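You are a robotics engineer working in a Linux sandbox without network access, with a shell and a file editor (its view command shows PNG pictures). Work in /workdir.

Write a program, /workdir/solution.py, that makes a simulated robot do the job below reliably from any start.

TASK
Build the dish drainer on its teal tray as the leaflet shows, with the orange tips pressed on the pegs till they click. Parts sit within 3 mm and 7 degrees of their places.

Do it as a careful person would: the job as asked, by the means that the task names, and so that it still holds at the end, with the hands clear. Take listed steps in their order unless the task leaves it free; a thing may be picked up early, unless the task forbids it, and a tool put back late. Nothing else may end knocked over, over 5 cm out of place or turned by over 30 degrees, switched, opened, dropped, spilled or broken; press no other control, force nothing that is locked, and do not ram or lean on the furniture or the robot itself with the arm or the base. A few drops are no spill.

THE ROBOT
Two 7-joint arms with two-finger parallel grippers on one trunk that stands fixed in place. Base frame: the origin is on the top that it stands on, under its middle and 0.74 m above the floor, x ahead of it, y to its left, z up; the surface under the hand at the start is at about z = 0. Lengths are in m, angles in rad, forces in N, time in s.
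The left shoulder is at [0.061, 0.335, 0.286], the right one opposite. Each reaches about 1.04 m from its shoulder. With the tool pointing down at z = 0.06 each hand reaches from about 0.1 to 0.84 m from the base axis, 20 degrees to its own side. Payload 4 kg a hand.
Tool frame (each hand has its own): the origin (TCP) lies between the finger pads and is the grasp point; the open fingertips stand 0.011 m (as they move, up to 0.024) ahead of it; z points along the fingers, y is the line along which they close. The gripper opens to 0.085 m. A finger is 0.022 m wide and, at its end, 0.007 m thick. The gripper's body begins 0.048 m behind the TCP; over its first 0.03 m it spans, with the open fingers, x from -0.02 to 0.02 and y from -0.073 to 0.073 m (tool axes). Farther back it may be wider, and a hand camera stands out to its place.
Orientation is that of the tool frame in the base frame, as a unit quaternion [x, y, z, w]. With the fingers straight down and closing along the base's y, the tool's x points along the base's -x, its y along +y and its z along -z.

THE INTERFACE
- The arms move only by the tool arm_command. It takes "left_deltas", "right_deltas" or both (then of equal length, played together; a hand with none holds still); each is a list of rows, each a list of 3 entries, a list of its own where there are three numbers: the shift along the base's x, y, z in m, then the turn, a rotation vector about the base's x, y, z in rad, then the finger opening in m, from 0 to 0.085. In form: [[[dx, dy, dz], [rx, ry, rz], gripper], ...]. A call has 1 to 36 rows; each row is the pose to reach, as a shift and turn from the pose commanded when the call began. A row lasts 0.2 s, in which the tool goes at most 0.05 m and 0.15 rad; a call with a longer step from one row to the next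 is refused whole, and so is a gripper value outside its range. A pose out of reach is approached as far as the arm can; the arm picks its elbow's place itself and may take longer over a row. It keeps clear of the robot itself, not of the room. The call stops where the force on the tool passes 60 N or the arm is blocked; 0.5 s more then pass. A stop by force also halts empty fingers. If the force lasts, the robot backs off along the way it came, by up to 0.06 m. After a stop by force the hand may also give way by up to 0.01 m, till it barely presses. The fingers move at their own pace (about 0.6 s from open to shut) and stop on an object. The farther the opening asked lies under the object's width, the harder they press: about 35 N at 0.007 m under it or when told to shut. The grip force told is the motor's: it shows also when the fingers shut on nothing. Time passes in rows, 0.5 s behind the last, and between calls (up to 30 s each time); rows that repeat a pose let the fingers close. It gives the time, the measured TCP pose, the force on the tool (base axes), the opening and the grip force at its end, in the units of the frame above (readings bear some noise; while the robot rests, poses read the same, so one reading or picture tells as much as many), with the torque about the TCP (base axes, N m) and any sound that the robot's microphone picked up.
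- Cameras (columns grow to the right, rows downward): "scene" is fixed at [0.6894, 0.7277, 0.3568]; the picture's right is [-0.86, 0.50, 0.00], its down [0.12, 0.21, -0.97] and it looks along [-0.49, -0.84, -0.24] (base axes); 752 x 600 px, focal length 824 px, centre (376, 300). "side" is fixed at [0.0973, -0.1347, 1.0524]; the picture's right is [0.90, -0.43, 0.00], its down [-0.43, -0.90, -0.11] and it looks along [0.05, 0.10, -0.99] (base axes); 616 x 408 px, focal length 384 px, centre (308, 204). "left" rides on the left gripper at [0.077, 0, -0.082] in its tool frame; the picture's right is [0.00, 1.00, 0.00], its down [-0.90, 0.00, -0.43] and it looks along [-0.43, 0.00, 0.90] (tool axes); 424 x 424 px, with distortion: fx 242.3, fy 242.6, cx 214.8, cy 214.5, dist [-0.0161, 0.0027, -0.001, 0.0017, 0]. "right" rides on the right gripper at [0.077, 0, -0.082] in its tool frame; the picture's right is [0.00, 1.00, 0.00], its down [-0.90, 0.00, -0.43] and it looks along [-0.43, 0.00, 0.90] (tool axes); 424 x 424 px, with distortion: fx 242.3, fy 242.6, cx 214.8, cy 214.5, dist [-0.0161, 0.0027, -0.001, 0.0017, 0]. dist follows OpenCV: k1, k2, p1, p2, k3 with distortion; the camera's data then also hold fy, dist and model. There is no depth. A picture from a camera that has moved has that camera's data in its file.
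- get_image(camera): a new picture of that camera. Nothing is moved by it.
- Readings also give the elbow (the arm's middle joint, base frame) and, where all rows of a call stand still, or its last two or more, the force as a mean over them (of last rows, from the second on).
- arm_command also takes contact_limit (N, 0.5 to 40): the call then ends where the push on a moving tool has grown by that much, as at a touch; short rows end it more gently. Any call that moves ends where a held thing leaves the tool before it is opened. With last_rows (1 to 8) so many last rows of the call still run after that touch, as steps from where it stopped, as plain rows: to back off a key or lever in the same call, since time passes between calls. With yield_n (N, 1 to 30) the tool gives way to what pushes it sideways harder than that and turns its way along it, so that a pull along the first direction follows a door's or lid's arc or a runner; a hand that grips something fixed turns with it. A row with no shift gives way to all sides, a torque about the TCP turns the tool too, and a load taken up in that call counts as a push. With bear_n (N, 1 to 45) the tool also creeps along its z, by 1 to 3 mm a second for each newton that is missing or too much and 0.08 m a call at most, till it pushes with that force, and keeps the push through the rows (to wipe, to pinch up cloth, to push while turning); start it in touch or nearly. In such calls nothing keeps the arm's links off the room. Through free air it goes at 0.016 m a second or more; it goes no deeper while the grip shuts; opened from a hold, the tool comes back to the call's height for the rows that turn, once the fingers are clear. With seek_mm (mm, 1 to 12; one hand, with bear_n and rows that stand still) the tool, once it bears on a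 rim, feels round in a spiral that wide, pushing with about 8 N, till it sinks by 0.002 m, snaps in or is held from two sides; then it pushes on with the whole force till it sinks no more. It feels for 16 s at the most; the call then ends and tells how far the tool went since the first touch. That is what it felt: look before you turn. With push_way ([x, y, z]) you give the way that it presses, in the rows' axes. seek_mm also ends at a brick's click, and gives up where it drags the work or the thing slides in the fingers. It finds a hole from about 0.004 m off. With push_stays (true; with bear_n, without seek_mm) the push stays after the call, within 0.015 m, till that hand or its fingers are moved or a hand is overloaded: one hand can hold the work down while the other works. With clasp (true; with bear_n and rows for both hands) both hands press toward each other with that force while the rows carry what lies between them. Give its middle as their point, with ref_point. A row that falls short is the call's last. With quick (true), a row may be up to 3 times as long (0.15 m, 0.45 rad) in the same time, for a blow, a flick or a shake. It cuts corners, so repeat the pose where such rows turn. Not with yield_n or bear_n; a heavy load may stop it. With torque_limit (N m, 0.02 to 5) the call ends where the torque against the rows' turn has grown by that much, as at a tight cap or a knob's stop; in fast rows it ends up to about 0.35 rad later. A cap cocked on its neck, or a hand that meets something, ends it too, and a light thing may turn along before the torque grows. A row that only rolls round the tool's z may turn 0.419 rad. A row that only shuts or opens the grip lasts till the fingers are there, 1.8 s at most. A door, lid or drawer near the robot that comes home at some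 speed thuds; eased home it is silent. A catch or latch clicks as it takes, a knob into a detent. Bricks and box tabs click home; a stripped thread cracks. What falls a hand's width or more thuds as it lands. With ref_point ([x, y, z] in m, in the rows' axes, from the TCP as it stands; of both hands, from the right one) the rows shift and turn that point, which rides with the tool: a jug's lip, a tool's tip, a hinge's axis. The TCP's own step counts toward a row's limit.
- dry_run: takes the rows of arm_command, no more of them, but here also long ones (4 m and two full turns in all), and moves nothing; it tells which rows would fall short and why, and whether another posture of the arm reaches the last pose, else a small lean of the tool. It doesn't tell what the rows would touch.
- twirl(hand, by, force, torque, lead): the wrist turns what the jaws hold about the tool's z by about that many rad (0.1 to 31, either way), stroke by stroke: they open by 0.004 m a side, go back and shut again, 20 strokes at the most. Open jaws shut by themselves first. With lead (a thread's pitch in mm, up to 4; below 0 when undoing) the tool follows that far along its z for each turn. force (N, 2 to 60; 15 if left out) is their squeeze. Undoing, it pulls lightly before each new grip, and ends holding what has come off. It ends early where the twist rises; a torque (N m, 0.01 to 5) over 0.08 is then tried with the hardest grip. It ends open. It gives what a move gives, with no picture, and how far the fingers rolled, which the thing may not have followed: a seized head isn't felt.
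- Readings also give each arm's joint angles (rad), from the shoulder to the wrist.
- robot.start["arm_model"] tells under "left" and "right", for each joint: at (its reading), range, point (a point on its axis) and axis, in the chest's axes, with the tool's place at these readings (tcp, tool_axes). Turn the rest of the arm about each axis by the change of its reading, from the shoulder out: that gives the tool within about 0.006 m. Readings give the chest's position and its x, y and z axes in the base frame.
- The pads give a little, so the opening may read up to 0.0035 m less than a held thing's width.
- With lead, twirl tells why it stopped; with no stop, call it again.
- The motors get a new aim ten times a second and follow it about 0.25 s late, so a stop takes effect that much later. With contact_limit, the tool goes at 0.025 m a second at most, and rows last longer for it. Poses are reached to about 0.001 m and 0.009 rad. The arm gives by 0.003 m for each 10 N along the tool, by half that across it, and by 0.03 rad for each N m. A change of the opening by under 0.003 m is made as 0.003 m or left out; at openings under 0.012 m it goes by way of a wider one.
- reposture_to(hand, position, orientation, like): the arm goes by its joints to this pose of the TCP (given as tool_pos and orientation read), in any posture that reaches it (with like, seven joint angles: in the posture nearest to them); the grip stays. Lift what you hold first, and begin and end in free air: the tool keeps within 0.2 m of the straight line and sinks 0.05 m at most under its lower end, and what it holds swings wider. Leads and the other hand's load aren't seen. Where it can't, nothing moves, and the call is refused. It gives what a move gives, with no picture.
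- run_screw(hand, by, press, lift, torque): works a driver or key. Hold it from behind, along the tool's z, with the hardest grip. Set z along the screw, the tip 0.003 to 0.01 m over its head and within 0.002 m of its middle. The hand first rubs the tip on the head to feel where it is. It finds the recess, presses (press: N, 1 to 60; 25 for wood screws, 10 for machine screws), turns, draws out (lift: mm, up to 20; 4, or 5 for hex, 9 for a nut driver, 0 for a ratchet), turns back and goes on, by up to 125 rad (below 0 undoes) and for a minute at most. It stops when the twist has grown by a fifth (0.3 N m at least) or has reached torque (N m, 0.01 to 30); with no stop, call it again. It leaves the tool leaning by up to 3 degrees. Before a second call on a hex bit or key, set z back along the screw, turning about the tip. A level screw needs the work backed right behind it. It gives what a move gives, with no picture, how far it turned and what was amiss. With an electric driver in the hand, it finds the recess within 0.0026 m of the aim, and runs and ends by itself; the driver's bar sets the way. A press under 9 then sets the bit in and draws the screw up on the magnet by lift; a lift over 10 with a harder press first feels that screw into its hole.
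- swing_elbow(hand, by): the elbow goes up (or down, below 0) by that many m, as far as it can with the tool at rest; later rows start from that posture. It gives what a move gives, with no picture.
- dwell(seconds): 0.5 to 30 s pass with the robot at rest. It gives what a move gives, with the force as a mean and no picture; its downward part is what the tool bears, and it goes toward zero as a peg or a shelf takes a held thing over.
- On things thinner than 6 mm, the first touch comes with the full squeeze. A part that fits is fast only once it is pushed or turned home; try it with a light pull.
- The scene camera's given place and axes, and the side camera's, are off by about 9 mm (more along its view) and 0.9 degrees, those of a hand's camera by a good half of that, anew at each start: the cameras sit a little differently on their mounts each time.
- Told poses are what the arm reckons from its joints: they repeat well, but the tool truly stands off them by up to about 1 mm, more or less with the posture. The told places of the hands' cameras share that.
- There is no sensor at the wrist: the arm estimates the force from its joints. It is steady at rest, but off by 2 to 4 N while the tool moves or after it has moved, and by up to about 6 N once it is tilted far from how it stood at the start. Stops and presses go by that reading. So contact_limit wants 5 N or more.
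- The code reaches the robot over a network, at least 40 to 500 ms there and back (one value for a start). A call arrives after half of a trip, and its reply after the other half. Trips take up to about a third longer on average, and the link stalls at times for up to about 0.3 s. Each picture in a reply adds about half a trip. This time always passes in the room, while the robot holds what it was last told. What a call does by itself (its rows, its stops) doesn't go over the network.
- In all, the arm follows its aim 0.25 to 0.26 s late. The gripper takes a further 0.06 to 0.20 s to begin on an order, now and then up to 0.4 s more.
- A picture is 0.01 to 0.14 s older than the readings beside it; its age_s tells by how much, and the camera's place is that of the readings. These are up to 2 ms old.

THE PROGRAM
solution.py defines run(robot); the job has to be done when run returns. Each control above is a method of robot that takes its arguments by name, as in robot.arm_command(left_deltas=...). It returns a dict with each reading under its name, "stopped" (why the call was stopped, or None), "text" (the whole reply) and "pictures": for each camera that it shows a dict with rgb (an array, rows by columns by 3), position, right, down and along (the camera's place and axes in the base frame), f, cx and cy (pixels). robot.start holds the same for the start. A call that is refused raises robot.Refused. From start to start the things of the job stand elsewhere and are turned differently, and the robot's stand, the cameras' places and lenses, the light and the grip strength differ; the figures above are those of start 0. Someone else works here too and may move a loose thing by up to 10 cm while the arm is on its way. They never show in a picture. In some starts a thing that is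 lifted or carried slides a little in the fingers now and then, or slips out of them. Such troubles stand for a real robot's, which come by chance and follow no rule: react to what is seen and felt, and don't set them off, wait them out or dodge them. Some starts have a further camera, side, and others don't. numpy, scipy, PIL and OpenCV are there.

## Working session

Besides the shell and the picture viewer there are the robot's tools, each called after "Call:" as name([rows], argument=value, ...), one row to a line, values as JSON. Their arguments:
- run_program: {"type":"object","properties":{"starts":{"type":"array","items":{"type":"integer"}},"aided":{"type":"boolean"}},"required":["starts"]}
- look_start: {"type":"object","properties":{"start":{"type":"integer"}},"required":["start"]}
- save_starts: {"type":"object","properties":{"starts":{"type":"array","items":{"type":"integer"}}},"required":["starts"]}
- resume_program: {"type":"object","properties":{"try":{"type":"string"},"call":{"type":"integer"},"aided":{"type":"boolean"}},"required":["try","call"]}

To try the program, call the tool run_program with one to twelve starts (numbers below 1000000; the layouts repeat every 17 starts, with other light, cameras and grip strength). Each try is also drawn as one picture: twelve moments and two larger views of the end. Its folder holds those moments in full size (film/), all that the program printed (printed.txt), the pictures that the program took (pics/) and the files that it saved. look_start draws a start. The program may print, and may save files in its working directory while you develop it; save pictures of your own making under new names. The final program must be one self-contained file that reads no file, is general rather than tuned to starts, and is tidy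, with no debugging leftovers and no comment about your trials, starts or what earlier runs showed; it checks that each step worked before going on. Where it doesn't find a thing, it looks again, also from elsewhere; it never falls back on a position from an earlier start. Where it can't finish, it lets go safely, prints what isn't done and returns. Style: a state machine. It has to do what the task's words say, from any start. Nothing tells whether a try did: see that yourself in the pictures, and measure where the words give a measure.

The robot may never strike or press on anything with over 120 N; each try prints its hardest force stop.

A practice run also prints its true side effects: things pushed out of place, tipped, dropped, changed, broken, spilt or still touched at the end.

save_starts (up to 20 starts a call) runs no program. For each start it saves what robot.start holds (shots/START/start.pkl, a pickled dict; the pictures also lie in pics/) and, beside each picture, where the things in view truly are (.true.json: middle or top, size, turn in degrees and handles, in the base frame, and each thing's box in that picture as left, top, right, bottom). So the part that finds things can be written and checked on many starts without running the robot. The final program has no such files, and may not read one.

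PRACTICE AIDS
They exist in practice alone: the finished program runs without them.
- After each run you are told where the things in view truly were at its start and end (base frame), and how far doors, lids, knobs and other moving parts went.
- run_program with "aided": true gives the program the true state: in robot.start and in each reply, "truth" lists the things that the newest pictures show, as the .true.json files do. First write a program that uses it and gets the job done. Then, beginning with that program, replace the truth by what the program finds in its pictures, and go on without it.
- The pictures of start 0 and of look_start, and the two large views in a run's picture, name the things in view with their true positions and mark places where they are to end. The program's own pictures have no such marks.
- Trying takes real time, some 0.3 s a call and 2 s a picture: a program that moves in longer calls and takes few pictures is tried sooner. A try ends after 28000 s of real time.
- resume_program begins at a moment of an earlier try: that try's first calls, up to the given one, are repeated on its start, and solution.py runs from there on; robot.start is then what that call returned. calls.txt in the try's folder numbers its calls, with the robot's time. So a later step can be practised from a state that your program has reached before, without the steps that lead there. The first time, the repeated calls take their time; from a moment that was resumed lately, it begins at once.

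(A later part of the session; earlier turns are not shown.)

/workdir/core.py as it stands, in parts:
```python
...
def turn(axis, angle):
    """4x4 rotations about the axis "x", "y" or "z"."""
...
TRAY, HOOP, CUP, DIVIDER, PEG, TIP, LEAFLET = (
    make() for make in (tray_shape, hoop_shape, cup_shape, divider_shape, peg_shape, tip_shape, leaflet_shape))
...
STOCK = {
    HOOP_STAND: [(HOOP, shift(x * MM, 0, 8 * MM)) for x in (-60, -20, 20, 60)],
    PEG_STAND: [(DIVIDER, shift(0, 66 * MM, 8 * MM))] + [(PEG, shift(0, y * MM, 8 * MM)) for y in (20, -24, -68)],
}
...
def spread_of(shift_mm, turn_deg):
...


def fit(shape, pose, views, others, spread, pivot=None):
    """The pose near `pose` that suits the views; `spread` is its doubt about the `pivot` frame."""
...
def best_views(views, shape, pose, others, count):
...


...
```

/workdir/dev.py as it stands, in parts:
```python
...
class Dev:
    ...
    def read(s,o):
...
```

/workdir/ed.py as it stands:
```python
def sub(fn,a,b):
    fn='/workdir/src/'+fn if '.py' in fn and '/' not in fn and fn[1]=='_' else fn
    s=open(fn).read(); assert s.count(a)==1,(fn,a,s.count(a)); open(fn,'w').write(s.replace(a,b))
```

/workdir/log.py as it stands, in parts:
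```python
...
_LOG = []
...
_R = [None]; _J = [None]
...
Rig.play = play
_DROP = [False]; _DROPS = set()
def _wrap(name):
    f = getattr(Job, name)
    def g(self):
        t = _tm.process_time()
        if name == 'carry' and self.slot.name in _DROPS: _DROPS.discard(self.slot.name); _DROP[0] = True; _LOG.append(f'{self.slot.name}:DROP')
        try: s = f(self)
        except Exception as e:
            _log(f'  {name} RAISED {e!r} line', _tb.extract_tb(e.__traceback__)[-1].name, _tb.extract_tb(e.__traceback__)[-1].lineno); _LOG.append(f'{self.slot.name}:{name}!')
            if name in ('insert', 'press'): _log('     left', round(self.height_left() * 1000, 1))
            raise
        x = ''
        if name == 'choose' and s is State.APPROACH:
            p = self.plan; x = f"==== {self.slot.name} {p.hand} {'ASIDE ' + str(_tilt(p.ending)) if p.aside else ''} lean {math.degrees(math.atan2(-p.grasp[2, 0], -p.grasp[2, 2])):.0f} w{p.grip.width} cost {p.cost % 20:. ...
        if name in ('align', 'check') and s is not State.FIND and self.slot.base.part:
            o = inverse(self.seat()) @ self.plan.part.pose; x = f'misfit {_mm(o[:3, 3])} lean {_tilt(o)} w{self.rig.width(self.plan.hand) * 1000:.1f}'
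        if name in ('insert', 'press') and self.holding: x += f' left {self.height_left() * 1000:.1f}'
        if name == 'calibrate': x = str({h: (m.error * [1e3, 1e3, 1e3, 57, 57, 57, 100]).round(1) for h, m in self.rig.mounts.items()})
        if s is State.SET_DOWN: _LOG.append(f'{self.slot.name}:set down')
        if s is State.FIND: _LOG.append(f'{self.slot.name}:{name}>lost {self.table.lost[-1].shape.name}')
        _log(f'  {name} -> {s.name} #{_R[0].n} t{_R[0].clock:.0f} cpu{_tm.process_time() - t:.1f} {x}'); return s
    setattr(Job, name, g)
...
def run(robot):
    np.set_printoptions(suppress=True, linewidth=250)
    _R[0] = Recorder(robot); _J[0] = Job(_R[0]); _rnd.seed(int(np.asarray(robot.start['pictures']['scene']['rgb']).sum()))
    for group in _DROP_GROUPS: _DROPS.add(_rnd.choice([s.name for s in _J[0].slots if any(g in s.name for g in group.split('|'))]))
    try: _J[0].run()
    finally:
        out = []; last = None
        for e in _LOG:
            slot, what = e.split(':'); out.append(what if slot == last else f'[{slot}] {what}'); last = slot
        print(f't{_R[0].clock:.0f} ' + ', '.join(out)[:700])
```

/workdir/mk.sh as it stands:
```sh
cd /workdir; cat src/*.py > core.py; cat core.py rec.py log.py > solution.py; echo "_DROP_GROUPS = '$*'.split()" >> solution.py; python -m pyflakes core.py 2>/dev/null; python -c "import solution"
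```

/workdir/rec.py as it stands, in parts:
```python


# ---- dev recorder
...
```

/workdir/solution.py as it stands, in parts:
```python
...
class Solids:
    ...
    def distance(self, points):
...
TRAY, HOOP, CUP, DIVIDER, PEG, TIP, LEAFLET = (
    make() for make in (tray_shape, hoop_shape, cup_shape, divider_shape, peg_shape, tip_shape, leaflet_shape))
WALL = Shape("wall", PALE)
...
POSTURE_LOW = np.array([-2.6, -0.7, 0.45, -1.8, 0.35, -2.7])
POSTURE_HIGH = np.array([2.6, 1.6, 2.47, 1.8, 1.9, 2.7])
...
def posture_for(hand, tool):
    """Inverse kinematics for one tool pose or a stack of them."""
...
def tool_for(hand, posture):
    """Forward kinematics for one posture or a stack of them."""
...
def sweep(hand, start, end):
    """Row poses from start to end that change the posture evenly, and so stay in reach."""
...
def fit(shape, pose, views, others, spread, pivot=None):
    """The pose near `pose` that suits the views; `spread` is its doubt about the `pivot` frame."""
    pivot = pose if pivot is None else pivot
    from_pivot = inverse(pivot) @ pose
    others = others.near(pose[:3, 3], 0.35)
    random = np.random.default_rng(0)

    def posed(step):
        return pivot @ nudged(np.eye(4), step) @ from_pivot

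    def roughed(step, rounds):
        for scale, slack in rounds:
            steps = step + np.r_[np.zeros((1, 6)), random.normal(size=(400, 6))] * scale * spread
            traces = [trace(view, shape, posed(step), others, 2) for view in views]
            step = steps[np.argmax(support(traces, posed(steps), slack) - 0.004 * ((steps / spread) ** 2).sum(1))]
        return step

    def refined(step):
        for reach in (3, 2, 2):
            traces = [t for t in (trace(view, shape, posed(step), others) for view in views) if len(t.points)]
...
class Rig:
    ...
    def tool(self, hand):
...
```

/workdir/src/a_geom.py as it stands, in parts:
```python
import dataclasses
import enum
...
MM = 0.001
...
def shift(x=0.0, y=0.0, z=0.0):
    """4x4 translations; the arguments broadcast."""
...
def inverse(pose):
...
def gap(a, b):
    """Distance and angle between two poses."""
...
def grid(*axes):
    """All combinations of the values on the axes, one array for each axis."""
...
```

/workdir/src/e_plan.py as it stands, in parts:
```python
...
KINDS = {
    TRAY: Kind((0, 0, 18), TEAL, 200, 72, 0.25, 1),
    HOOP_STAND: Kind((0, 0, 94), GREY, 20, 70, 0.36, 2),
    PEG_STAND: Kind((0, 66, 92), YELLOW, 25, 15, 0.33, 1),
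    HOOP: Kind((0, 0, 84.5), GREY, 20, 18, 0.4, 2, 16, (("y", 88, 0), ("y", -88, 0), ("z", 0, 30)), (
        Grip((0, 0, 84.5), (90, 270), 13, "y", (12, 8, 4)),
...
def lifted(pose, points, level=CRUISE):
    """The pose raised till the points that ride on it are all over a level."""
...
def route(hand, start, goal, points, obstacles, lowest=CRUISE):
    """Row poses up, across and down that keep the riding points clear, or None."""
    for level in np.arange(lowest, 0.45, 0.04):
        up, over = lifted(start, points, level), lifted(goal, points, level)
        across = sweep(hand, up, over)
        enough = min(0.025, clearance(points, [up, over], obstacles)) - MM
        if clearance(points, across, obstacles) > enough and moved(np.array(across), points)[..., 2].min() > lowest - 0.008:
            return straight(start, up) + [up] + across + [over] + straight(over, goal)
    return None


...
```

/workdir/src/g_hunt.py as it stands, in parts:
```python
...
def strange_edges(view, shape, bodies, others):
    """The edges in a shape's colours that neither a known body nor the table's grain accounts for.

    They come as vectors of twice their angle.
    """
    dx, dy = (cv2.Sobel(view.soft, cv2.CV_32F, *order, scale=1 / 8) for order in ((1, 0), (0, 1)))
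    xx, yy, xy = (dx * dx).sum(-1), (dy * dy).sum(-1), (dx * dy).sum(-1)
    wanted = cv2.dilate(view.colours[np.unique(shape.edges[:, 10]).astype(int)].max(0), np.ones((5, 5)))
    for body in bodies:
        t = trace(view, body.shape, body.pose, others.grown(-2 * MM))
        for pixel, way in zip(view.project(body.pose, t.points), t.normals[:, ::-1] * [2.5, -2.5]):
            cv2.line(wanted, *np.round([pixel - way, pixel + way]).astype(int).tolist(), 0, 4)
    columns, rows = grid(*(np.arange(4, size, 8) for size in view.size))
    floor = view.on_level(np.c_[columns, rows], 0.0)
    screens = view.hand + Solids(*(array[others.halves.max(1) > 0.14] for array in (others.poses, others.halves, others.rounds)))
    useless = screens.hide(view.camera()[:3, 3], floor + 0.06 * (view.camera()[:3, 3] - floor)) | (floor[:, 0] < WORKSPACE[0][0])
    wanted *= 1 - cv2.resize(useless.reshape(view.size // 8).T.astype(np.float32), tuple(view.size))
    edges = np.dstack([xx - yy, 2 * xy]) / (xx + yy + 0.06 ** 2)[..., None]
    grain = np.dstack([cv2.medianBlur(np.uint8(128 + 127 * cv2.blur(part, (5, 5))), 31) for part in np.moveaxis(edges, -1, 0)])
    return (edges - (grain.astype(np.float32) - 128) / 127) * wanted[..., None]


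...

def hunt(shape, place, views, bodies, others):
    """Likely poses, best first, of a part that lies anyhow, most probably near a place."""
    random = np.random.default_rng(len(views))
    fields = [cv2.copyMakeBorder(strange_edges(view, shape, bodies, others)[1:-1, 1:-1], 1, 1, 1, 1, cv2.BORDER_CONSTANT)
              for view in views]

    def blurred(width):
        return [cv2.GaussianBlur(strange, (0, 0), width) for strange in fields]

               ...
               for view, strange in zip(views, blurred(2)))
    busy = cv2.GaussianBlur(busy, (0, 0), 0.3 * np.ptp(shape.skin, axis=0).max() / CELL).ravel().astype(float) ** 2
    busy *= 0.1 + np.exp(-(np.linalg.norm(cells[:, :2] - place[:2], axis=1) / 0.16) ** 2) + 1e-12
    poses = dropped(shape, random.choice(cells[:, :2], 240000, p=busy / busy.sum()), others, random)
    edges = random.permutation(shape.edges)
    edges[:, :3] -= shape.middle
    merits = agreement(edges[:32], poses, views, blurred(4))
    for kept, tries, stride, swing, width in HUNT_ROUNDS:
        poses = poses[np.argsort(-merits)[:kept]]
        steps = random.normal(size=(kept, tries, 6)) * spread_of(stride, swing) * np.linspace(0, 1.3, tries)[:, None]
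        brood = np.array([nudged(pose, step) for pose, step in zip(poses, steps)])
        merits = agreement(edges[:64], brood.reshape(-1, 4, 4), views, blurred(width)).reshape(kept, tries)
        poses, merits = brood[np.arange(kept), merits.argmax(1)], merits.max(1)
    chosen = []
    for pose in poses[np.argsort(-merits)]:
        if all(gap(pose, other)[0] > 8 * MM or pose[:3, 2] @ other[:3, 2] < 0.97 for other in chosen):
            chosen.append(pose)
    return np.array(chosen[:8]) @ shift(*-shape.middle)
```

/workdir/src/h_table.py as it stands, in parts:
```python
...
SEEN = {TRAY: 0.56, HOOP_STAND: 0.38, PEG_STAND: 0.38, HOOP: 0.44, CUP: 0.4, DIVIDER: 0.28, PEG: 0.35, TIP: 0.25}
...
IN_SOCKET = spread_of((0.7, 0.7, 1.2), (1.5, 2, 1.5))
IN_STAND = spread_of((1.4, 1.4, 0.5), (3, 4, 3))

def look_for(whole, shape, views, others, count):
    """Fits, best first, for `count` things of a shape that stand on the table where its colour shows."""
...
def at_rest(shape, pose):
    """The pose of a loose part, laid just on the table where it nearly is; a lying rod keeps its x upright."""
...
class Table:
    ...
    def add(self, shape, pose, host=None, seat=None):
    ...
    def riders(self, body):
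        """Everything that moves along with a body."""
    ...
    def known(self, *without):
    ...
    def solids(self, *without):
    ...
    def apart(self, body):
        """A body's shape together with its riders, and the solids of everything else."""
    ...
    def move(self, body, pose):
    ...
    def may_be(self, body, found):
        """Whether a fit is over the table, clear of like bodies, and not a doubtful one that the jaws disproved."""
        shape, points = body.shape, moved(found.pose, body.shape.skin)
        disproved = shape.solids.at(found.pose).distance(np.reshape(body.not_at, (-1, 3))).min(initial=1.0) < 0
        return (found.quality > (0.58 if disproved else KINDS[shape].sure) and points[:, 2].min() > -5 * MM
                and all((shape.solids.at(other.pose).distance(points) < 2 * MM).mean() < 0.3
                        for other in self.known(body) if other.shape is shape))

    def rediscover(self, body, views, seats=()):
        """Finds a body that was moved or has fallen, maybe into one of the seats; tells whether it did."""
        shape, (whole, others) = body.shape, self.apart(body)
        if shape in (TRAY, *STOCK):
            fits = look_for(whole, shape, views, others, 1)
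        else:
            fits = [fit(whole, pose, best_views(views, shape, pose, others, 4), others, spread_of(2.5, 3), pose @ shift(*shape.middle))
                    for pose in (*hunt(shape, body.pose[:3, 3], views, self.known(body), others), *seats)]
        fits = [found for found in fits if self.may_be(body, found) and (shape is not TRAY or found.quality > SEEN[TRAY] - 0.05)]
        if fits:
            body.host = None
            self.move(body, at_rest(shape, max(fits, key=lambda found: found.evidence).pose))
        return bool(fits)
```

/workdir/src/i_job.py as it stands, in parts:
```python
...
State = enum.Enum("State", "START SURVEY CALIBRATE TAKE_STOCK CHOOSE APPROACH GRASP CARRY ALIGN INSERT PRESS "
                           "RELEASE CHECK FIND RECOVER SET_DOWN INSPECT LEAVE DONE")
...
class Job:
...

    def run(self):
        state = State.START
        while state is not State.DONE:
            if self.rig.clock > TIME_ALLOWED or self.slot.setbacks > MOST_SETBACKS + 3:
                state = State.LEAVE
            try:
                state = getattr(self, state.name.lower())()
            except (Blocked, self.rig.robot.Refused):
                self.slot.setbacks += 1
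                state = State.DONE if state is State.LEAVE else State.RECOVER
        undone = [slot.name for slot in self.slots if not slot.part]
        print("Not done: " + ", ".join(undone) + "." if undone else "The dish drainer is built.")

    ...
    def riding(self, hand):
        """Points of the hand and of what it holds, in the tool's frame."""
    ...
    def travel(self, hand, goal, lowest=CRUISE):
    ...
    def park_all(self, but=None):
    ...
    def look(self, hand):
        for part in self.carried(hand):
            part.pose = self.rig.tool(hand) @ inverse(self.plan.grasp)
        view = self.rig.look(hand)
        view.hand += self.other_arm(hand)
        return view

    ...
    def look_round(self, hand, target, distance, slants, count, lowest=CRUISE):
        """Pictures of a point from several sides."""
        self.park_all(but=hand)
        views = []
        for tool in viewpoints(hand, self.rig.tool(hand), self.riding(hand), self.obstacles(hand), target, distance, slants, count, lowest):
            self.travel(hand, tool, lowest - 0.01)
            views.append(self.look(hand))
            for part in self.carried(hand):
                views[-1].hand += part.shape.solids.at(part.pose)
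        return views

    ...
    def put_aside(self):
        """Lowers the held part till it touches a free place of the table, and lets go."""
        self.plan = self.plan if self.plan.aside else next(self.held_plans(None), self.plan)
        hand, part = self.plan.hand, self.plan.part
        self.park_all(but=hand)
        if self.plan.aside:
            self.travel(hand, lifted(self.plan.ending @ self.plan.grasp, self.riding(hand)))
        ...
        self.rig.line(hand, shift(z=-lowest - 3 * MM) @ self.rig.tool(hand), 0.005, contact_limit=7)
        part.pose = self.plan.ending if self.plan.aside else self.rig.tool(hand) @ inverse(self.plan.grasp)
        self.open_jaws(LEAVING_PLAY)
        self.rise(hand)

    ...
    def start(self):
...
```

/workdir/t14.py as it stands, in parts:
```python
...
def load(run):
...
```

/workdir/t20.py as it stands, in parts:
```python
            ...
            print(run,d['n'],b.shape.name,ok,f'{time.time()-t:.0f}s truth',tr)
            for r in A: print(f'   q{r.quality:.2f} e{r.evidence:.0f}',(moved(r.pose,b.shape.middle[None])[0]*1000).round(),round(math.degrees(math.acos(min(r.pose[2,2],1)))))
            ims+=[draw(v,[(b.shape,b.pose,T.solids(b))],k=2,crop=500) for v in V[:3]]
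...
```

View /workdir/v/m2.png

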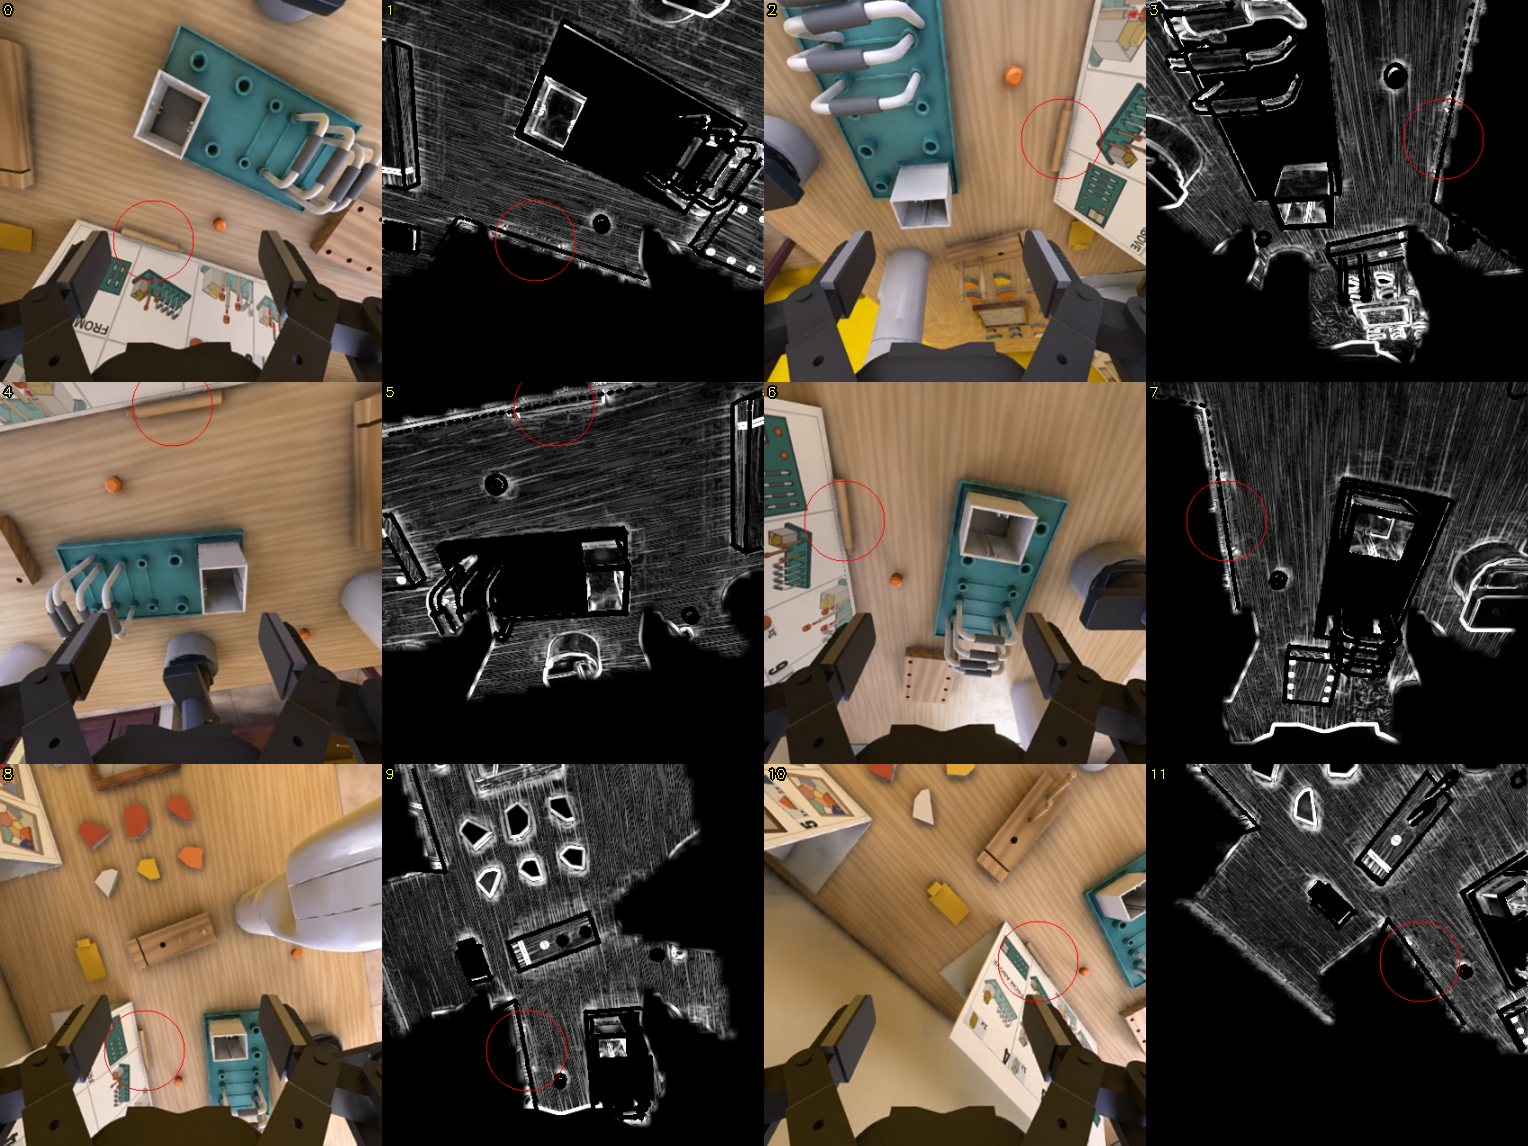

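```bash
cd /workdir; sed -i 's/for r in A: print/for r in sorted(A,key=lambda r:-r.evidence): print/' t20.py; python t20.py 015.5:369 015.5:386 015.5:405 015.7:359 015.7:452 015.7:261 015.7:689 | awk '/^015/{n=0} n++<4'; python tr.py 015.7 694 698 "peg tip" | cut -c1-150; grep -A3 "#694" runs/015_start7/log.txt | cut -c1-200
```

```text
015_start5 369 peg True 11s truth {((320, 68, 67), 0), ((156, -230, 61), 0), ((278, -90, 6), 90)}
   q0.68 e132 [278. -92.   6.] 90
   q0.47 e17 [ 236. -235.   26.] 91
   q0.30 e9 [ 282. -221.   32.] 104
015_start5 386 peg True 10s truth {((320, 68, 67), 0), ((156, -230, 61), 0), ((270, -87, 6), 90)}
   q0.68 e132 [269. -89.   7.] 90
   q0.60 e106 [266. -98.   7.] 90
   q0.37 e17 [ 236. -236.   28.] 91
015_start5 405 peg True 10s truth {((320, 68, 67), 0), ((156, -230, 61), 0), ((277, -90, 6), 90)}
   q0.47 e25 [ 237. -235.   25.] 93
   q0.32 e13 [ 318. -338.   20.] 63
   q0.33 e13 [ 286. -249.   27.] 95
015_start7 359 divider True 9s truth {((288, -313, 74), 15)}
   q0.57 e114 [ 287. -314.   74.] 15
   q0.25 e1 [ 269. -474.    9.] 88
   q0.22 e-6 [ 247. -477.    2.] 79
015_start7 452 divider True 8s truth {((315, -220, 4), 87)}
   q0.60 e132 [ 314. -220.    4.] 87
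   q0.60 e127 [ 314. -220.    4.] 89
   q0.46 e79 [ 299. -212.    3.] 93
015_start7 261 cup True 10s truth {((34, -186, 35), 90)}
   q0.83 e247 [  32. -186.   35.] 90
   q0.83 e247 [  32. -186.   35.] 90
   q0.83 e246 [  32. -186.   35.] 90
015_start7 689 tip True 7s truth {((38, 222, 9), 0), ((-6, -220, 9), 0), ((217, -35, 116), 0)}
   q0.61 e61 [  -6. -220.   10.] 5
   q0.41 e27 [  -5. -220.   10.] 19
   q0.00 e0 [217. -36. 116.] 0
694 get None  None   [([38, 222, 9], -85.0, 0), ([217, -35, 116], 165.0, 0), ([-6, -220, 9], -103.0, 0)]
695 arm 2 1990.8 ([-15, -209, 29], 0.0189)   
696 arm 4 1992.4 ([-15, -209, 60], 0.0189)   [([38, 222, 9], -85.0, 0), ([217, -35, 116], 165.0, 0), ([-6, -220, 39], -103.0, 0)]
697 arm 7 1994.6 ([-16, -209, 169], 0.0189)   [([38, 222, 9], -85.0, 0), ([217, -35, 116], 165.0, 0), ([-6, -219, 148], -103.0, 0)]
698 arm 2 1995.9 ([-16, -209, 170], 0.0189)   [([38, 222, 9], -85.0, 0), ([217, -35, 116], 165.0, 0), ([-6, -219, 149], -103.0, 0)]
     #694 tip ok v1 q0.59 s50 d[ 1.6 -1.5 -0.6] r0.3 tilt 5.0 err [ 2.1 -1.3 -0.2] tt 0
  grasp -> CARRY #696 t1992 cpu0.1 
  carry RAISED Blocked() line travel 1445
  recover -> CARRY #697 t1995 cpu0.0 
```

```bash
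cd /workdir; for r in 014_start0 015_start5 015_start7; do grep -o "^  [a-z_]* -> .* cpu[0-9.]*" runs/$r/log.txt | sed 's/ -> .* cpu/ /' | awk -v r=$r '{s[$1]+=$2; t+=$2} END{printf "%s total %d: ", r,t; for(k in s) if(s[k]>5) printf "%s %d  ",k,s[k]; print ""}'; done; ls -la --time-style=full-iso runs/01[45]*/printed.txt | awk '{print $7,$9}'; head -5 runs/015_start5/calls.txt
python - <<'E'
from ed import sub
sub('g_hunt.py','''def hunt(shape, place''','''def varied(poses, merits, count, quota):
    """The best poses in their order, but no more than a quota from any one place."""
    poses = poses[np.argsort(-merits)[:40 * count]]
    cells = np.unique(np.round(poses[:, :2, 3] / 0.03), axis=0, return_inverse=True)[1]
    return poses[np.sort(np.concatenate([np.flatnonzero(cells == cell)[:quota] for cell in range(cells.max() + 1)]))[:count]]


def hunt(shape, place''')
sub('g_hunt.py',"poses = poses[np.argsort(-merits)[:kept]]\n        steps = random.normal(size=(kept, tries, 6))","poses = varied(poses, merits, kept, kept // 25)\n        steps = random.normal(size=(len(poses), tries, 6))")
sub('g_hunt.py',".reshape(kept, tries)",".reshape(-1, tries)")
sub('g_hunt.py',"np.arange(kept)","np.arange(len(brood))")
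sub('g_hunt.py','''        if all(gap(pose, other)[0] > 8 * MM or pose[:3, 2] @ other[:3, 2] < 0.97 for other in chosen):
            chosen.append(pose)
    return np.array(chosen[:8]) @ shift(*-shape.middle)''','''        near = [other for other in chosen if gap(pose, other)[0] < 0.04]
        if len(near) < 4 and all(gap(pose, other)[0] > 8 * MM or pose[:3, 2] @ other[:3, 2] < 0.97 for other in near):
            chosen.append(pose)
    return np.array(chosen[:14]) @ shift(*-shape.middle)''')
sub('h_table.py','''over the table, clear of like bodies, and''','''over the table, clear of other bodies, and''')
sub('h_table.py','''points[:, 2].min() > -5 * MM
''','''points[:, 2].min() > -5 * MM
                and (self.solids(body, *self.riders(body)).distance(points) < -2 * MM).mean() < 0.35
''')
sub('e_plan.py','''    for level in np.arange(lowest, 0.45, 0.04):
        up, over = lifted(start, points, level), lifted(goal, points, level)
        across = sweep(hand, up, over)
''','''    random = np.random.default_rng(0)
    for detour, level in zip(*grid([0, 0.25, 0.25, 0.5, 0.5, 0.5], np.arange(lowest, 0.45, 0.04))):
        up, over = lifted(start, points, level), lifted(goal, points, level)
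        midway = (posture_for(hand, up) + posture_for(hand, over)) / 2 + random.normal(size=6) * detour
        via = [tool_for(hand, np.clip(midway, POSTURE_LOW + 0.1, POSTURE_HIGH - 0.1))] if detour else []
        across = [row for leg in itertools.pairwise([up, *via, over]) for row in sweep(hand, *leg)]
''')
sub('e_plan.py','"""Row poses up, across and down that keep the riding points clear, or None."""','"""Row poses up, across (by a detour if need be) and down that keep the riding points clear, or None."""')
sub('i_job.py','''        self.park_all(but=hand)
        if self.plan.aside:
            self.travel(hand, lifted(self.plan.ending @ self.plan.grasp, self.riding(hand)))
''','''        with contextlib.suppress(Blocked):
            self.park_all(but=hand)
            if self.plan.aside:
                self.travel(hand, lifted(self.plan.ending @ self.plan.grasp, self.riding(hand)))
''')
sub('i_job.py',"part.pose = self.plan.ending if self.plan.aside else self.rig.tool(hand) @ inverse(self.plan.grasp)","part.pose = self.rig.tool(hand) @ inverse(self.plan.grasp)")
sub('a_geom.py',"import dataclasses","import contextlib\nimport dataclasses")
sub('i_job.py','''    def run(self):
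        state = State.START
        while''','''    def run(self, state=State.START):
        while''')
# dev harness
sub('/workdir/log.py','''        t = _tm.process_time()
''','''        t = _tm.process_time()
        if name in ('choose', 'carry', 'find', 'approach', 'align', 'inspect'): _snapshot(self, name)
        if self.slot.setbacks >= _ABORT: _LOG.append(f'{self.slot.name}:ABORT'); raise _Quit
        if name == 'choose' and _UNTIL and any(s.part and s.name == _UNTIL for s in self.slots): raise _Quit
''')
sub('/workdir/log.py','''def _wrap(name):''','''_ABORT = 6; _UNTIL = None; _RESUME = None; _SKIP = []; _SEED = 0
class _Quit(BaseException): pass
import io as _io, base64 as _b64
_PERS = {s.name: s for s in (*KINDS, LEAFLET, WALL)}
class _Pickler(_pk.Pickler):
    def persistent_id(s, o):
        if isinstance(o, Shape): return ('shape', o.name)
        if isinstance(o, Recorder): return ('robot', 0)
        if isinstance(o, View): return ('view', 0)
        if isinstance(o, dict) and 'pictures' in o: return ('reading', {k: v for k, v in o.items() if k not in ('pictures', 'truth', 'text')})
        if isinstance(o, type) and o.__name__ in ('Job', 'Rig', 'Table', 'Body', 'Slot', 'Plan', 'Grip', 'Mount'): return ('class', o.__name__)
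class _Unpickler(_pk.Unpickler):
    def persistent_load(s, p): return {'shape': lambda: _PERS[p[1]], 'robot': lambda: _R[0], 'view': lambda: None, 'reading': lambda: p[1], 'class': lambda: globals()[p[1]]}[p[0]]()
def _snapshot(job, name):
    b = _io.BytesIO(); _Pickler(b).dump(job)
    with open('states.pkl', 'ab') as o: _pk.dump((_R[0].n, name, job.slot.name, b.getvalue()), o)
def _wrap(name):''')
sub('/workdir/log.py','''_rnd.seed(int(np.asarray(robot.start['pictures']['scene']['rgb']).sum()))
    for group in _DROP_GROUPS: _DROPS.add(_rnd.choice([s.name for s in _J[0].slots if any(g in s.name for g in group.split('|'))]))
    try: _J[0].run()
''','''_rnd.seed(_SEED or int(np.asarray(robot.start['pictures']['scene']['rgb']).sum())); state = State.START
    if _RESUME: _J[0] = _Unpickler(_io.BytesIO(_b64.b64decode(_RESUME[1]))).load(); state = State[_RESUME[0].upper()]
    _J[0].slots = [s for s in _J[0].slots if not any(k in s.name for k in _SKIP)]
    for group in _DROP_GROUPS:
        names = [s.name for s in _J[0].slots if any(g in s.name for g in group.strip('+').split('|'))]
        _DROPS.update(names if '+' in group else [_rnd.choice(names)])
    try: _J[0].run(state)
    except _Quit: pass
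''')
E
cat > res.py <<'E'
# res.py RUN N [python settings] : appends a resume from the last snapshot at or before my call number N
import sys,pickle,base64
run=sys.argv[1].replace('.','_start'); f=open(f'runs/{run}/states.pkl','rb'); S=[]
while True:
    try: S.append(pickle.load(f))
    except Exception: break
n,name,slot,b=[s for s in S if s[0]<=int(sys.argv[2]) and (len(sys.argv)<5 or s[1]==sys.argv[4])][-1]
open('solution.py','a').write(f"_RESUME = ({name!r}, {base64.b64encode(b)!r}); _SEED = 1\n{sys.argv[3] if len(sys.argv)>3 else ''}\n"); print('resume',run,'call',n-1,name,slot)
E
sh mk.sh;  python t20.py 015.5:369 015.5:405 015.7:101 015.7:486 015.7:359 | awk '/^015/{n=0} n++<4'
```

```text
014_start0 total 105: align 14  carry 5  survey 8  inspect 5  take_stock 20  choose 35  
015_start5 total 448: align 9  survey 7  take_stock 22  choose 83  approach 5  find 301  
015_start7 total 565: align 15  carry 8  survey 6  take_stock 22  choose 59  find 437  
18:54:12.917882955 runs/014_start0/printed.txt
19:03:49.394099095 runs/014_start2/printed.txt
18:49:25.130865922 runs/014_start3/printed.txt
18:55:35.410879456 runs/014_start4/printed.txt
19:54:26.167008502 runs/015_start5/printed.txt
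20:04:50.491031321 runs/015_start7/printed.txt
1 1.4 s arm_command
2 2.8 s arm_command
3 10.3 s reposture_to
4 19.6 s reposture_to
5 22.2 s arm_command
015_start5 369 peg True 13s truth {((320, 68, 67), 0), ((156, -230, 61), 0), ((278, -90, 6), 90)}
   q0.68 e132 [278. -92.   6.] 90
   q0.41 e18 [ 234. -249.   27.] 90
   q0.41 e18 [ 236. -236.   26.] 90
015_start5 405 peg False 12s truth {((320, 68, 67), 0), ((156, -230, 61), 0), ((277, -90, 6), 90)}
   q0.63 e19 [ 237. -234.   25.] 92
   q0.36 e14 [ 283. -239.   29.] 120
   q0.33 e13 [ 286. -249.   27.] 95
015_start7 101 hoop False 13s truth {((208, 97, 59), 11), ((201, 117, 59), 4), ((302, 315, 53), 0), ((195, 83, 59), 0)}
   q0.29 e7 [20. 20. 33.] 88
   q0.28 e2 [-5. -1. 31.] 73
   q0.00 e0 [200. 114.  59.] 0
015_start7 486 peg False 10s truth {((387, -84, 6), 90), ((185, -323, 61), 0), ((229, -319, 61), 0)}
   q0.39 e47 [374. -91.   5.] 91
   q0.32 e9 [54. 23. 53.] 21
   q0.36 e9 [ 301. -312.   82.] 17
015_start7 359 divider True 10s truth {((288, -313, 74), 15)}
   q0.57 e114 [ 287. -314.   74.] 15
   q0.27 e7 [ 269. -470.   16.] 97
   q0.25 e2 [ 270. -473.   10.] 89
```

```bash
cd /workdir; python t21.py 015.5 405 "(277,-90,6)"
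```

```text
4
```

View /workdir/v/m1.png

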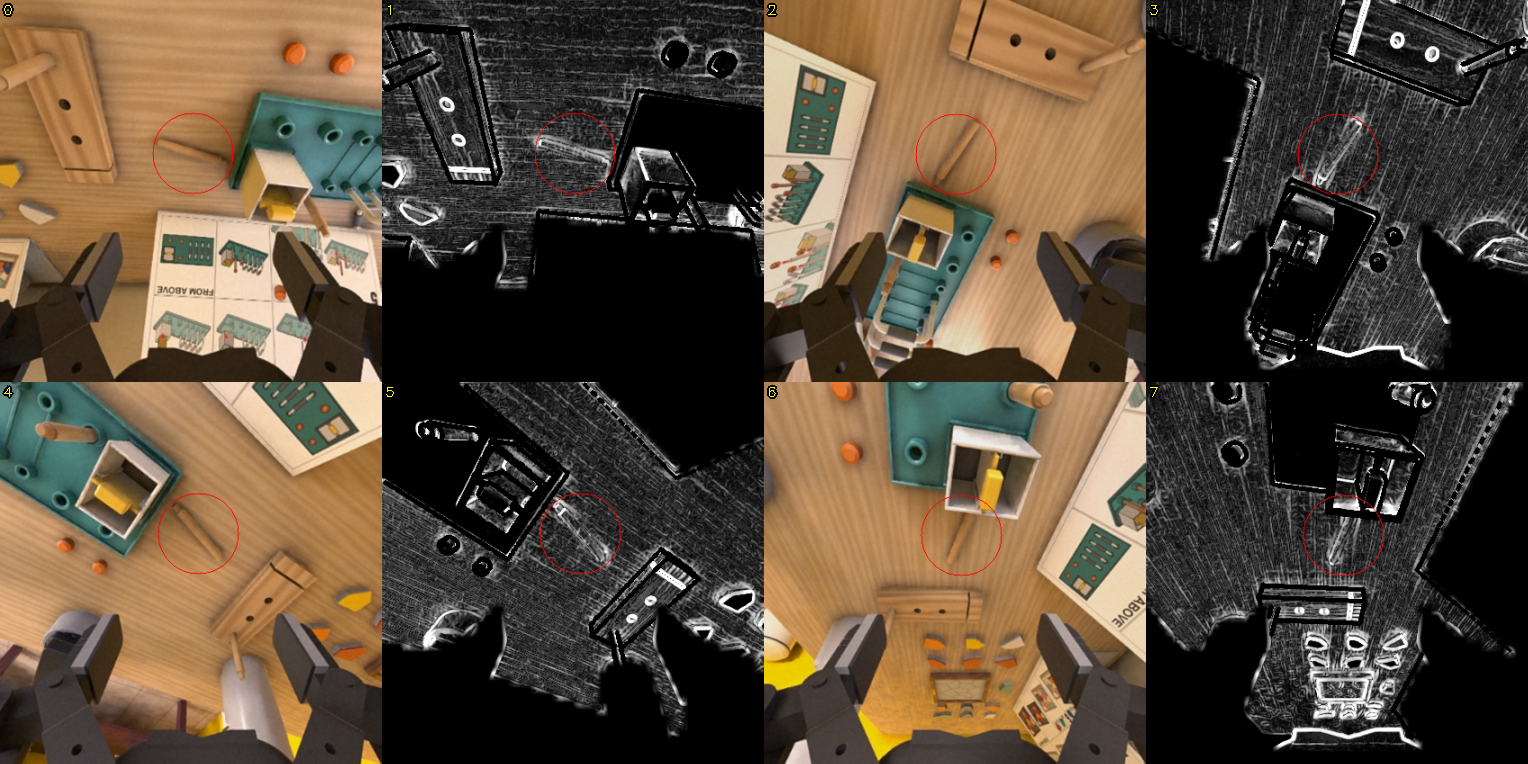

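```bash
cd /workdir; sed -i 's/cv2.blur(part, (5, 5))), 31)/cv2.blur(part, (5, 5))), 101)/' src/g_hunt.py; sh mk.sh;  python t20.py 015.5:369 015.5:405 015.5:425 015.5:439 015.7:486 015.7:500 | awk '/^015/{n=0} n++<4'
```

```text
015_start5 369 peg True 12s truth {((320, 68, 67), 0), ((156, -230, 61), 0), ((278, -90, 6), 90)}
   q0.68 e132 [278. -92.   6.] 90
   q0.35 e31 [283. -65.  19.] 60
   q0.33 e28 [279. -68.  25.] 64
015_start5 405 peg True 10s truth {((320, 68, 67), 0), ((156, -230, 61), 0), ((277, -90, 6), 90)}
   q0.65 e112 [277. -91.   5.] 90
   q0.33 e15 [ 237. -234.   27.] 90
   q0.51 e9 [ 263. -637.   47.] 73
015_start5 425 peg True 10s truth {((320, 68, 67), 0), ((156, -230, 61), 0), ((277, -90, 6), 90)}
   q0.73 e168 [277. -91.   6.] 91
   q0.66 e146 [ 273. -100.    7.] 89
   q0.35 e32 [ 277. -107.   26.] 143
015_start5 439 peg True 23s truth {((320, 68, 67), 0), ((156, -230, 61), 0), ((277, -90, 6), 90)}
   q0.67 e146 [ 274. -100.    7.] 89
   q0.44 e68 [ 277. -101.   19.] 111
   q0.32 e25 [ 281. -105.   11.] 103
015_start7 486 peg True 12s truth {((387, -84, 6), 90), ((185, -323, 61), 0), ((229, -319, 61), 0)}
   q0.66 e95 [387. -85.   8.] 92
   q0.71 e92 [387. -85.   6.] 89
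   q0.51 e81 [385. -86.  12.] 80
015_start7 500 peg True 25s truth {((387, -84, 6), 90), ((185, -323, 61), 0), ((229, -319, 61), 0)}
   q0.72 e93 [387. -85.   7.] 89
   q0.41 e53 [375. -84.   4.] 89
   q0.39 e47 [374. -92.   5.] 89
```

```bash
cd /workdir; python - <<'E'
from ed import sub
s=open('src/h_table.py').read(); i=s.index('    def rediscover(self')
s=s[:i]+'''    def rediscover(self, body, views, seats=()):
        """Finds a body that was moved or has fallen, maybe into one of the seats; tells whether it did."""
        shape, (whole, others), middle = body.shape, self.apart(body), shift(*body.shape.middle)

        def fitted(poses):
            return [fit(whole, pose, best_views(views, shape, pose, others, 4), others, spread_of(2.5, 3), pose @ middle)
                    for pose in poses]

        def best(fits):
            return max((found for found in fits if self.may_be(body, found)), key=lambda found: found.evidence, default=None)

        if shape in (TRAY, *STOCK):
            found = best(look_for(whole, shape, views, others, 1))
        else:
            found = best(fitted([*hunt(shape, body.pose[:3, 3], views, self.known(body), others), *seats]))
            found = found and best([found, *fitted(found.pose @ middle @ LOOK_ALIKE @ inverse(middle))])
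        if found:
            body.host = None
            self.move(body, at_rest(shape, found.pose))
        return bool(found)
'''
open('src/h_table.py','w').write(s)
sub('h_table.py','IN_STAND = ','LOOK_ALIKE = np.array([turn("x", flip) @ shift(z=z * MM) for flip in (0, math.pi) for z in (-9, 0, 9)])\nIN_STAND = ')
sub('h_table.py','''        return (found.quality > (0.58 if disproved else KINDS[shape].sure) and points[:, 2].min() > -5 * MM
''','''        least = 0.58 if disproved else max(KINDS[shape].sure, SEEN[shape] - 0.05)
        return (found.quality > least and found.evidence > 30 and points[:, 2].min() > -5 * MM
''')
E
sh mk.sh;  python t20.py 015.5:439 015.7:689 015.7:261| awk '/^015/{n=0} n++<2'; cat t16.py
```

```text
015_start5 439 peg True 26s truth {((320, 68, 67), 0), ((156, -230, 61), 0), ((277, -90, 6), 90)}
   q0.73 e167 [277. -91.   7.] 91
015_start7 689 tip True 11s truth {((38, 222, 9), 0), ((-6, -220, 9), 0), ((217, -35, 116), 0)}
   q0.63 e63 [  -6. -220.   10.] 2
015_start7 261 cup True 17s truth {((34, -186, 35), 90)}
   q0.83 e248 [  32. -186.   35.] 90
# plans for fallen parts
from tv import *
import sys,json,core
from t3 import layout
from multiprocessing import Pool
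def world(s,name):
    B=layout(s); tray=[b for b in B if b.shape is TRAY][0]; S=leaflet_slots(); S[0].part=tray; T=Table(); T.bodies=[b for b in B]
    for sl in S[1:]:
        free=[b for b in T.having(sl.shape) if b not in [x.part for x in S]]
        if sl.name==name: return T,sl,free[0]
        sl.part=free[0]; sl.part.pose=sl.base.part.pose@sl.seat
def one(a):
    s,name=a; T,sl,p=world(s,name); rng=np.random.default_rng(s); O=T.solids(p); seat=sl.base.part.pose@sl.seat; skin=p.shape.solids.skin(0.01)
    R=[r for r,c in rests(p.shape) if r[2,2]<0.5]; home=p.pose[:3,3]
    for k in range(500):
        xy=(home+(seat[:3,3]-home)*rng.uniform())[:2]+rng.normal(size=2)*0.06
        p.pose=shift(*xy)@turn('z',rng.uniform(0,7))@R[rng.integers(len(R))]
        if clearance(skin,[p.pose],O)>0.004: break
    H={h:0 for h in HANDS}; t=time.process_time(); d=next(plans_for(p,seat,O,H),None); t1=time.process_time()-t
    if d: return f"D{math.degrees(math.atan2(-d.grasp[2,0],-d.grasp[2,2])):.0f}/{d.cost:.0f}",t1
    a=next(plans_for(p,None,O,H),None)
    if not a: return 'none',t1
    p.pose=a.ending; d=next(plans_for(p,seat,O,H),None)
    return f"A{a.ending[2,2]:.0f}{'D' if d else 'x'}",t1
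if __name__=='__main__':
    for name in sys.argv[1:]:
        with Pool(2) as P: R=P.map(one,[(s,name) for s in range(17)],1)
        print(name,' '.join(r[0] for r in R),'t',np.percentile([r[1] for r in R],[50,100]))
```

```bash
cd /workdir; time python t16.py "peg 2" "divider" "hoop 3" "tip 2" "cutlery cup"
```

```text
peg 2 D-40/6 D68/16 D-40/6 A0D D68/11 A0x D-40/5 A0D A0D A0x D-40/7 A0D D68/16 A0D D-40/10 D68/13 D68/12 t [0.43 1.61]
divider A0x A0x A0x A0x A0x A0x A0D A0x A0x A0x A0x A0x A0x A0x A0x A0x A0x t [0.11 0.44]
hoop 3 D37/11 A0D A0x D53/13 A0x A0D A0D A0x D60/14 D68/18 D60/16 A0D D68/16 D-50/15 D53/14 A0x D53/15 t [0.5  0.88]
tip 2 D68/10 A0D D-40/5 none D-40/5 none A0D D-60/10 D-40/6 A0x none D68/9 A0D A0x D-40/5 D45/6 A0x t [0.32 0.68]
cutlery cup A0D D53/7 D60/11 A0x D45/6 D53/8 D37/9 A0D A1D A0x A0x A0D A0x A0D A1D A0D D-40/5 t [0.05 0.39]
real	0m37.361s
user	1m7.775s
sys	0m3.628s
```

```bash
cd /workdir; cat slips.py | head -30; grep -l "left the tool" runs/01[0-5]*/calls.pkl; grep -h -B4 "thing left\|^.*play.*held thing" runs/01[23]*/log.txt | grep -v "tray\|stand" | cut -c1-170 | head -40
```

```text
from rp import *
import glob,os
for d in sorted(glob.glob('runs/0*')):
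    r=os.path.basename(d)
    if not os.path.exists(d+'/calls.pkl'): continue
    f=open(d+'/calls.pkl','rb'); i=0; out=[]; held=0; w={h:0.085 for h in HANDS}
    while True:
        try: n,kw,o=pickle.load(f)
        except Exception: break
        i+=1
        if isinstance(o,dict) and ('left the tool' in str(o.get('stopped')) ):
            h=next(h for h in HANDS if h+'_deltas' in kw)
            out.append(f"#{i} t{o['clock']:.0f} {h} w{w[h]*1000:.0f} at {np.round(np.array(o[h+'_tool_pos'])*1000)} rows{len(kw[h+'_deltas'])} {o.get('heard')}")
        if isinstance(o,dict):
            for h in HANDS: w[h]=o.get(h+'_width',w[h])
    print(r,i,out)
runs/010_start0/calls.pkl
runs/010_start3/calls.pkl
runs/012_start2/calls.pkl
runs/013_start0/calls.pkl
runs/013_start2/calls.pkl
runs/013_start3/calls.pkl
runs/013_start7/calls.pkl
runs/015_start7/calls.pkl
  find -> CARRY #202 t450 cpu3.2 
  carry -> FIND #204 t457 cpu0.2 
     #205 play {} off [-1.   0.6  0.4] F[-0.9, -2.8, -0.1] w44.1 stopped in row 20 (left hand): the held thing left the tool; the commanded  thud
--
     #266 peg ok q0.68 s84 d[ 0.1  0.  -0.2] r0.3 tilt 0.3 err [-1.7 -0.5 -1.3] ttilt 0
  approach -> GRASP #266 t521 cpu0.2 
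     #269 peg ok q0.61 s88 d[0.2 0.3 1.7] r0.5 tilt 0.2 err [-1.1 -0.3  0.4] ttilt 0
  grasp -> CARRY #271 t528 cpu0.1 
     #272 play {} off [ 20.6 -70.6  33.2] F[-0.6, -0.9, -1.0] w1.2 stopped in row 20 (right hand): the held thing left the tool; the commanded thud
--
  grasp -> CARRY #125 t282 cpu0.2 
     #127 cup ok q0.69(0.69/0.69) s139 d[ 0.   1.1 -0.3] r0.2 tilt 0.2 err [-1.2  0.6 -1.1] ttilt 0
  carry -> ALIGN #127 t284 cpu0.4 misfit [  0.2   0.2 126.4] lean 0.3 w54.0
     #128 play {'contact_limit': 10} off [ 0.3  0.9 56.2] F[0.7, -2.1, -1.3] w43.5 stopped in row 5 (left hand): the held thing left the tool; the commanded p 
--
     #130 cup ok q0.76 s123 d[-0.5  2.   0.6] r0.6 tilt 0.5 err [-0.4  0.6  0.7] ttilt 0
  approach -> GRASP #130 t287 cpu0.2 
     #133 cup ok q0.58 s142 d[-0.2  0.7  0. ] r0.2 tilt 0.4 err [-0.6  1.3  0.7] ttilt 0
  grasp -> CARRY #135 t297 cpu0.2 
     #136 play {} off [-19.1   4.5   1.5] F[-2.4, 1.3, -0.6] w43.9 stopped in row 12 (left hand): the held thing left the tool; the commanded  thud
--
     #127 cup ok q0.76 s122 d[-0.4  1.5 -0.2] r0.4 tilt 0.6 err [-1.2  0.3  0.6] ttilt 0
  approach -> GRASP #127 t294 cpu0.2 
     #130 cup ok q0.53 s143 d[-0.2  0.6 -0.4] r0.4 tilt 0.5 err [-1.3  0.6  0.3] ttilt 0
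  grasp -> CARRY #132 t304 cpu0.2 
     #133 play {} off [-57.3 -99.8   2.1] F[-1.5, -1.1, -0.7] w44.2 stopped in row 5 (left hand): the held thing left the tool; the commanded p thud
```

```bash
cd /workdir; python - <<'E'
from ed import sub
sub('/workdir/log.py',"if name == 'carry' and self.slot.name in _DROPS: _DROPS.discard(self.slot.name); _DROP[0] = True;","if name == 'carry' and self.slot.name in _DROPS and not self.plan.aside and self.holding: _DROPS.remove(self.slot.name); self.slot.setbacks = 0; _DROP[0] = True;")
sub('/workdir/log.py',"_DROPS = set()","_DROPS = []")
sub('/workdir/log.py',"group.strip('+')","group.strip('+123456789')")
sub('/workdir/log.py',"_DROPS.update(names if '+' in group else [_rnd.choice(names)])","_DROPS.extend(names * int(group[-1]) if '+' in group else [_rnd.choice(names)])")
sub('/workdir/log.py',"_LOG.append(f'{self.slot.name}:{name}>lost {self.table.lost[-1].shape.name}')","_LOG.append(f'{self.slot.name}:{name}>lost {self.table.lost[-1].shape.name}') if name != 'recover' else 0")
sub('/workdir/log.py',"_LOG.append(f'{self.slot.name}:{name}!')","_LOG[-1:] in ([f'{self.slot.name}:DROP'], [f'{self.slot.name}:SLIP']) or _LOG.append(f'{self.slot.name}:{name}!')")
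E
sh mk.sh cup+6; echo "_UNTIL='cutlery cup'" >> solution.py
```

```text
(no output)
```

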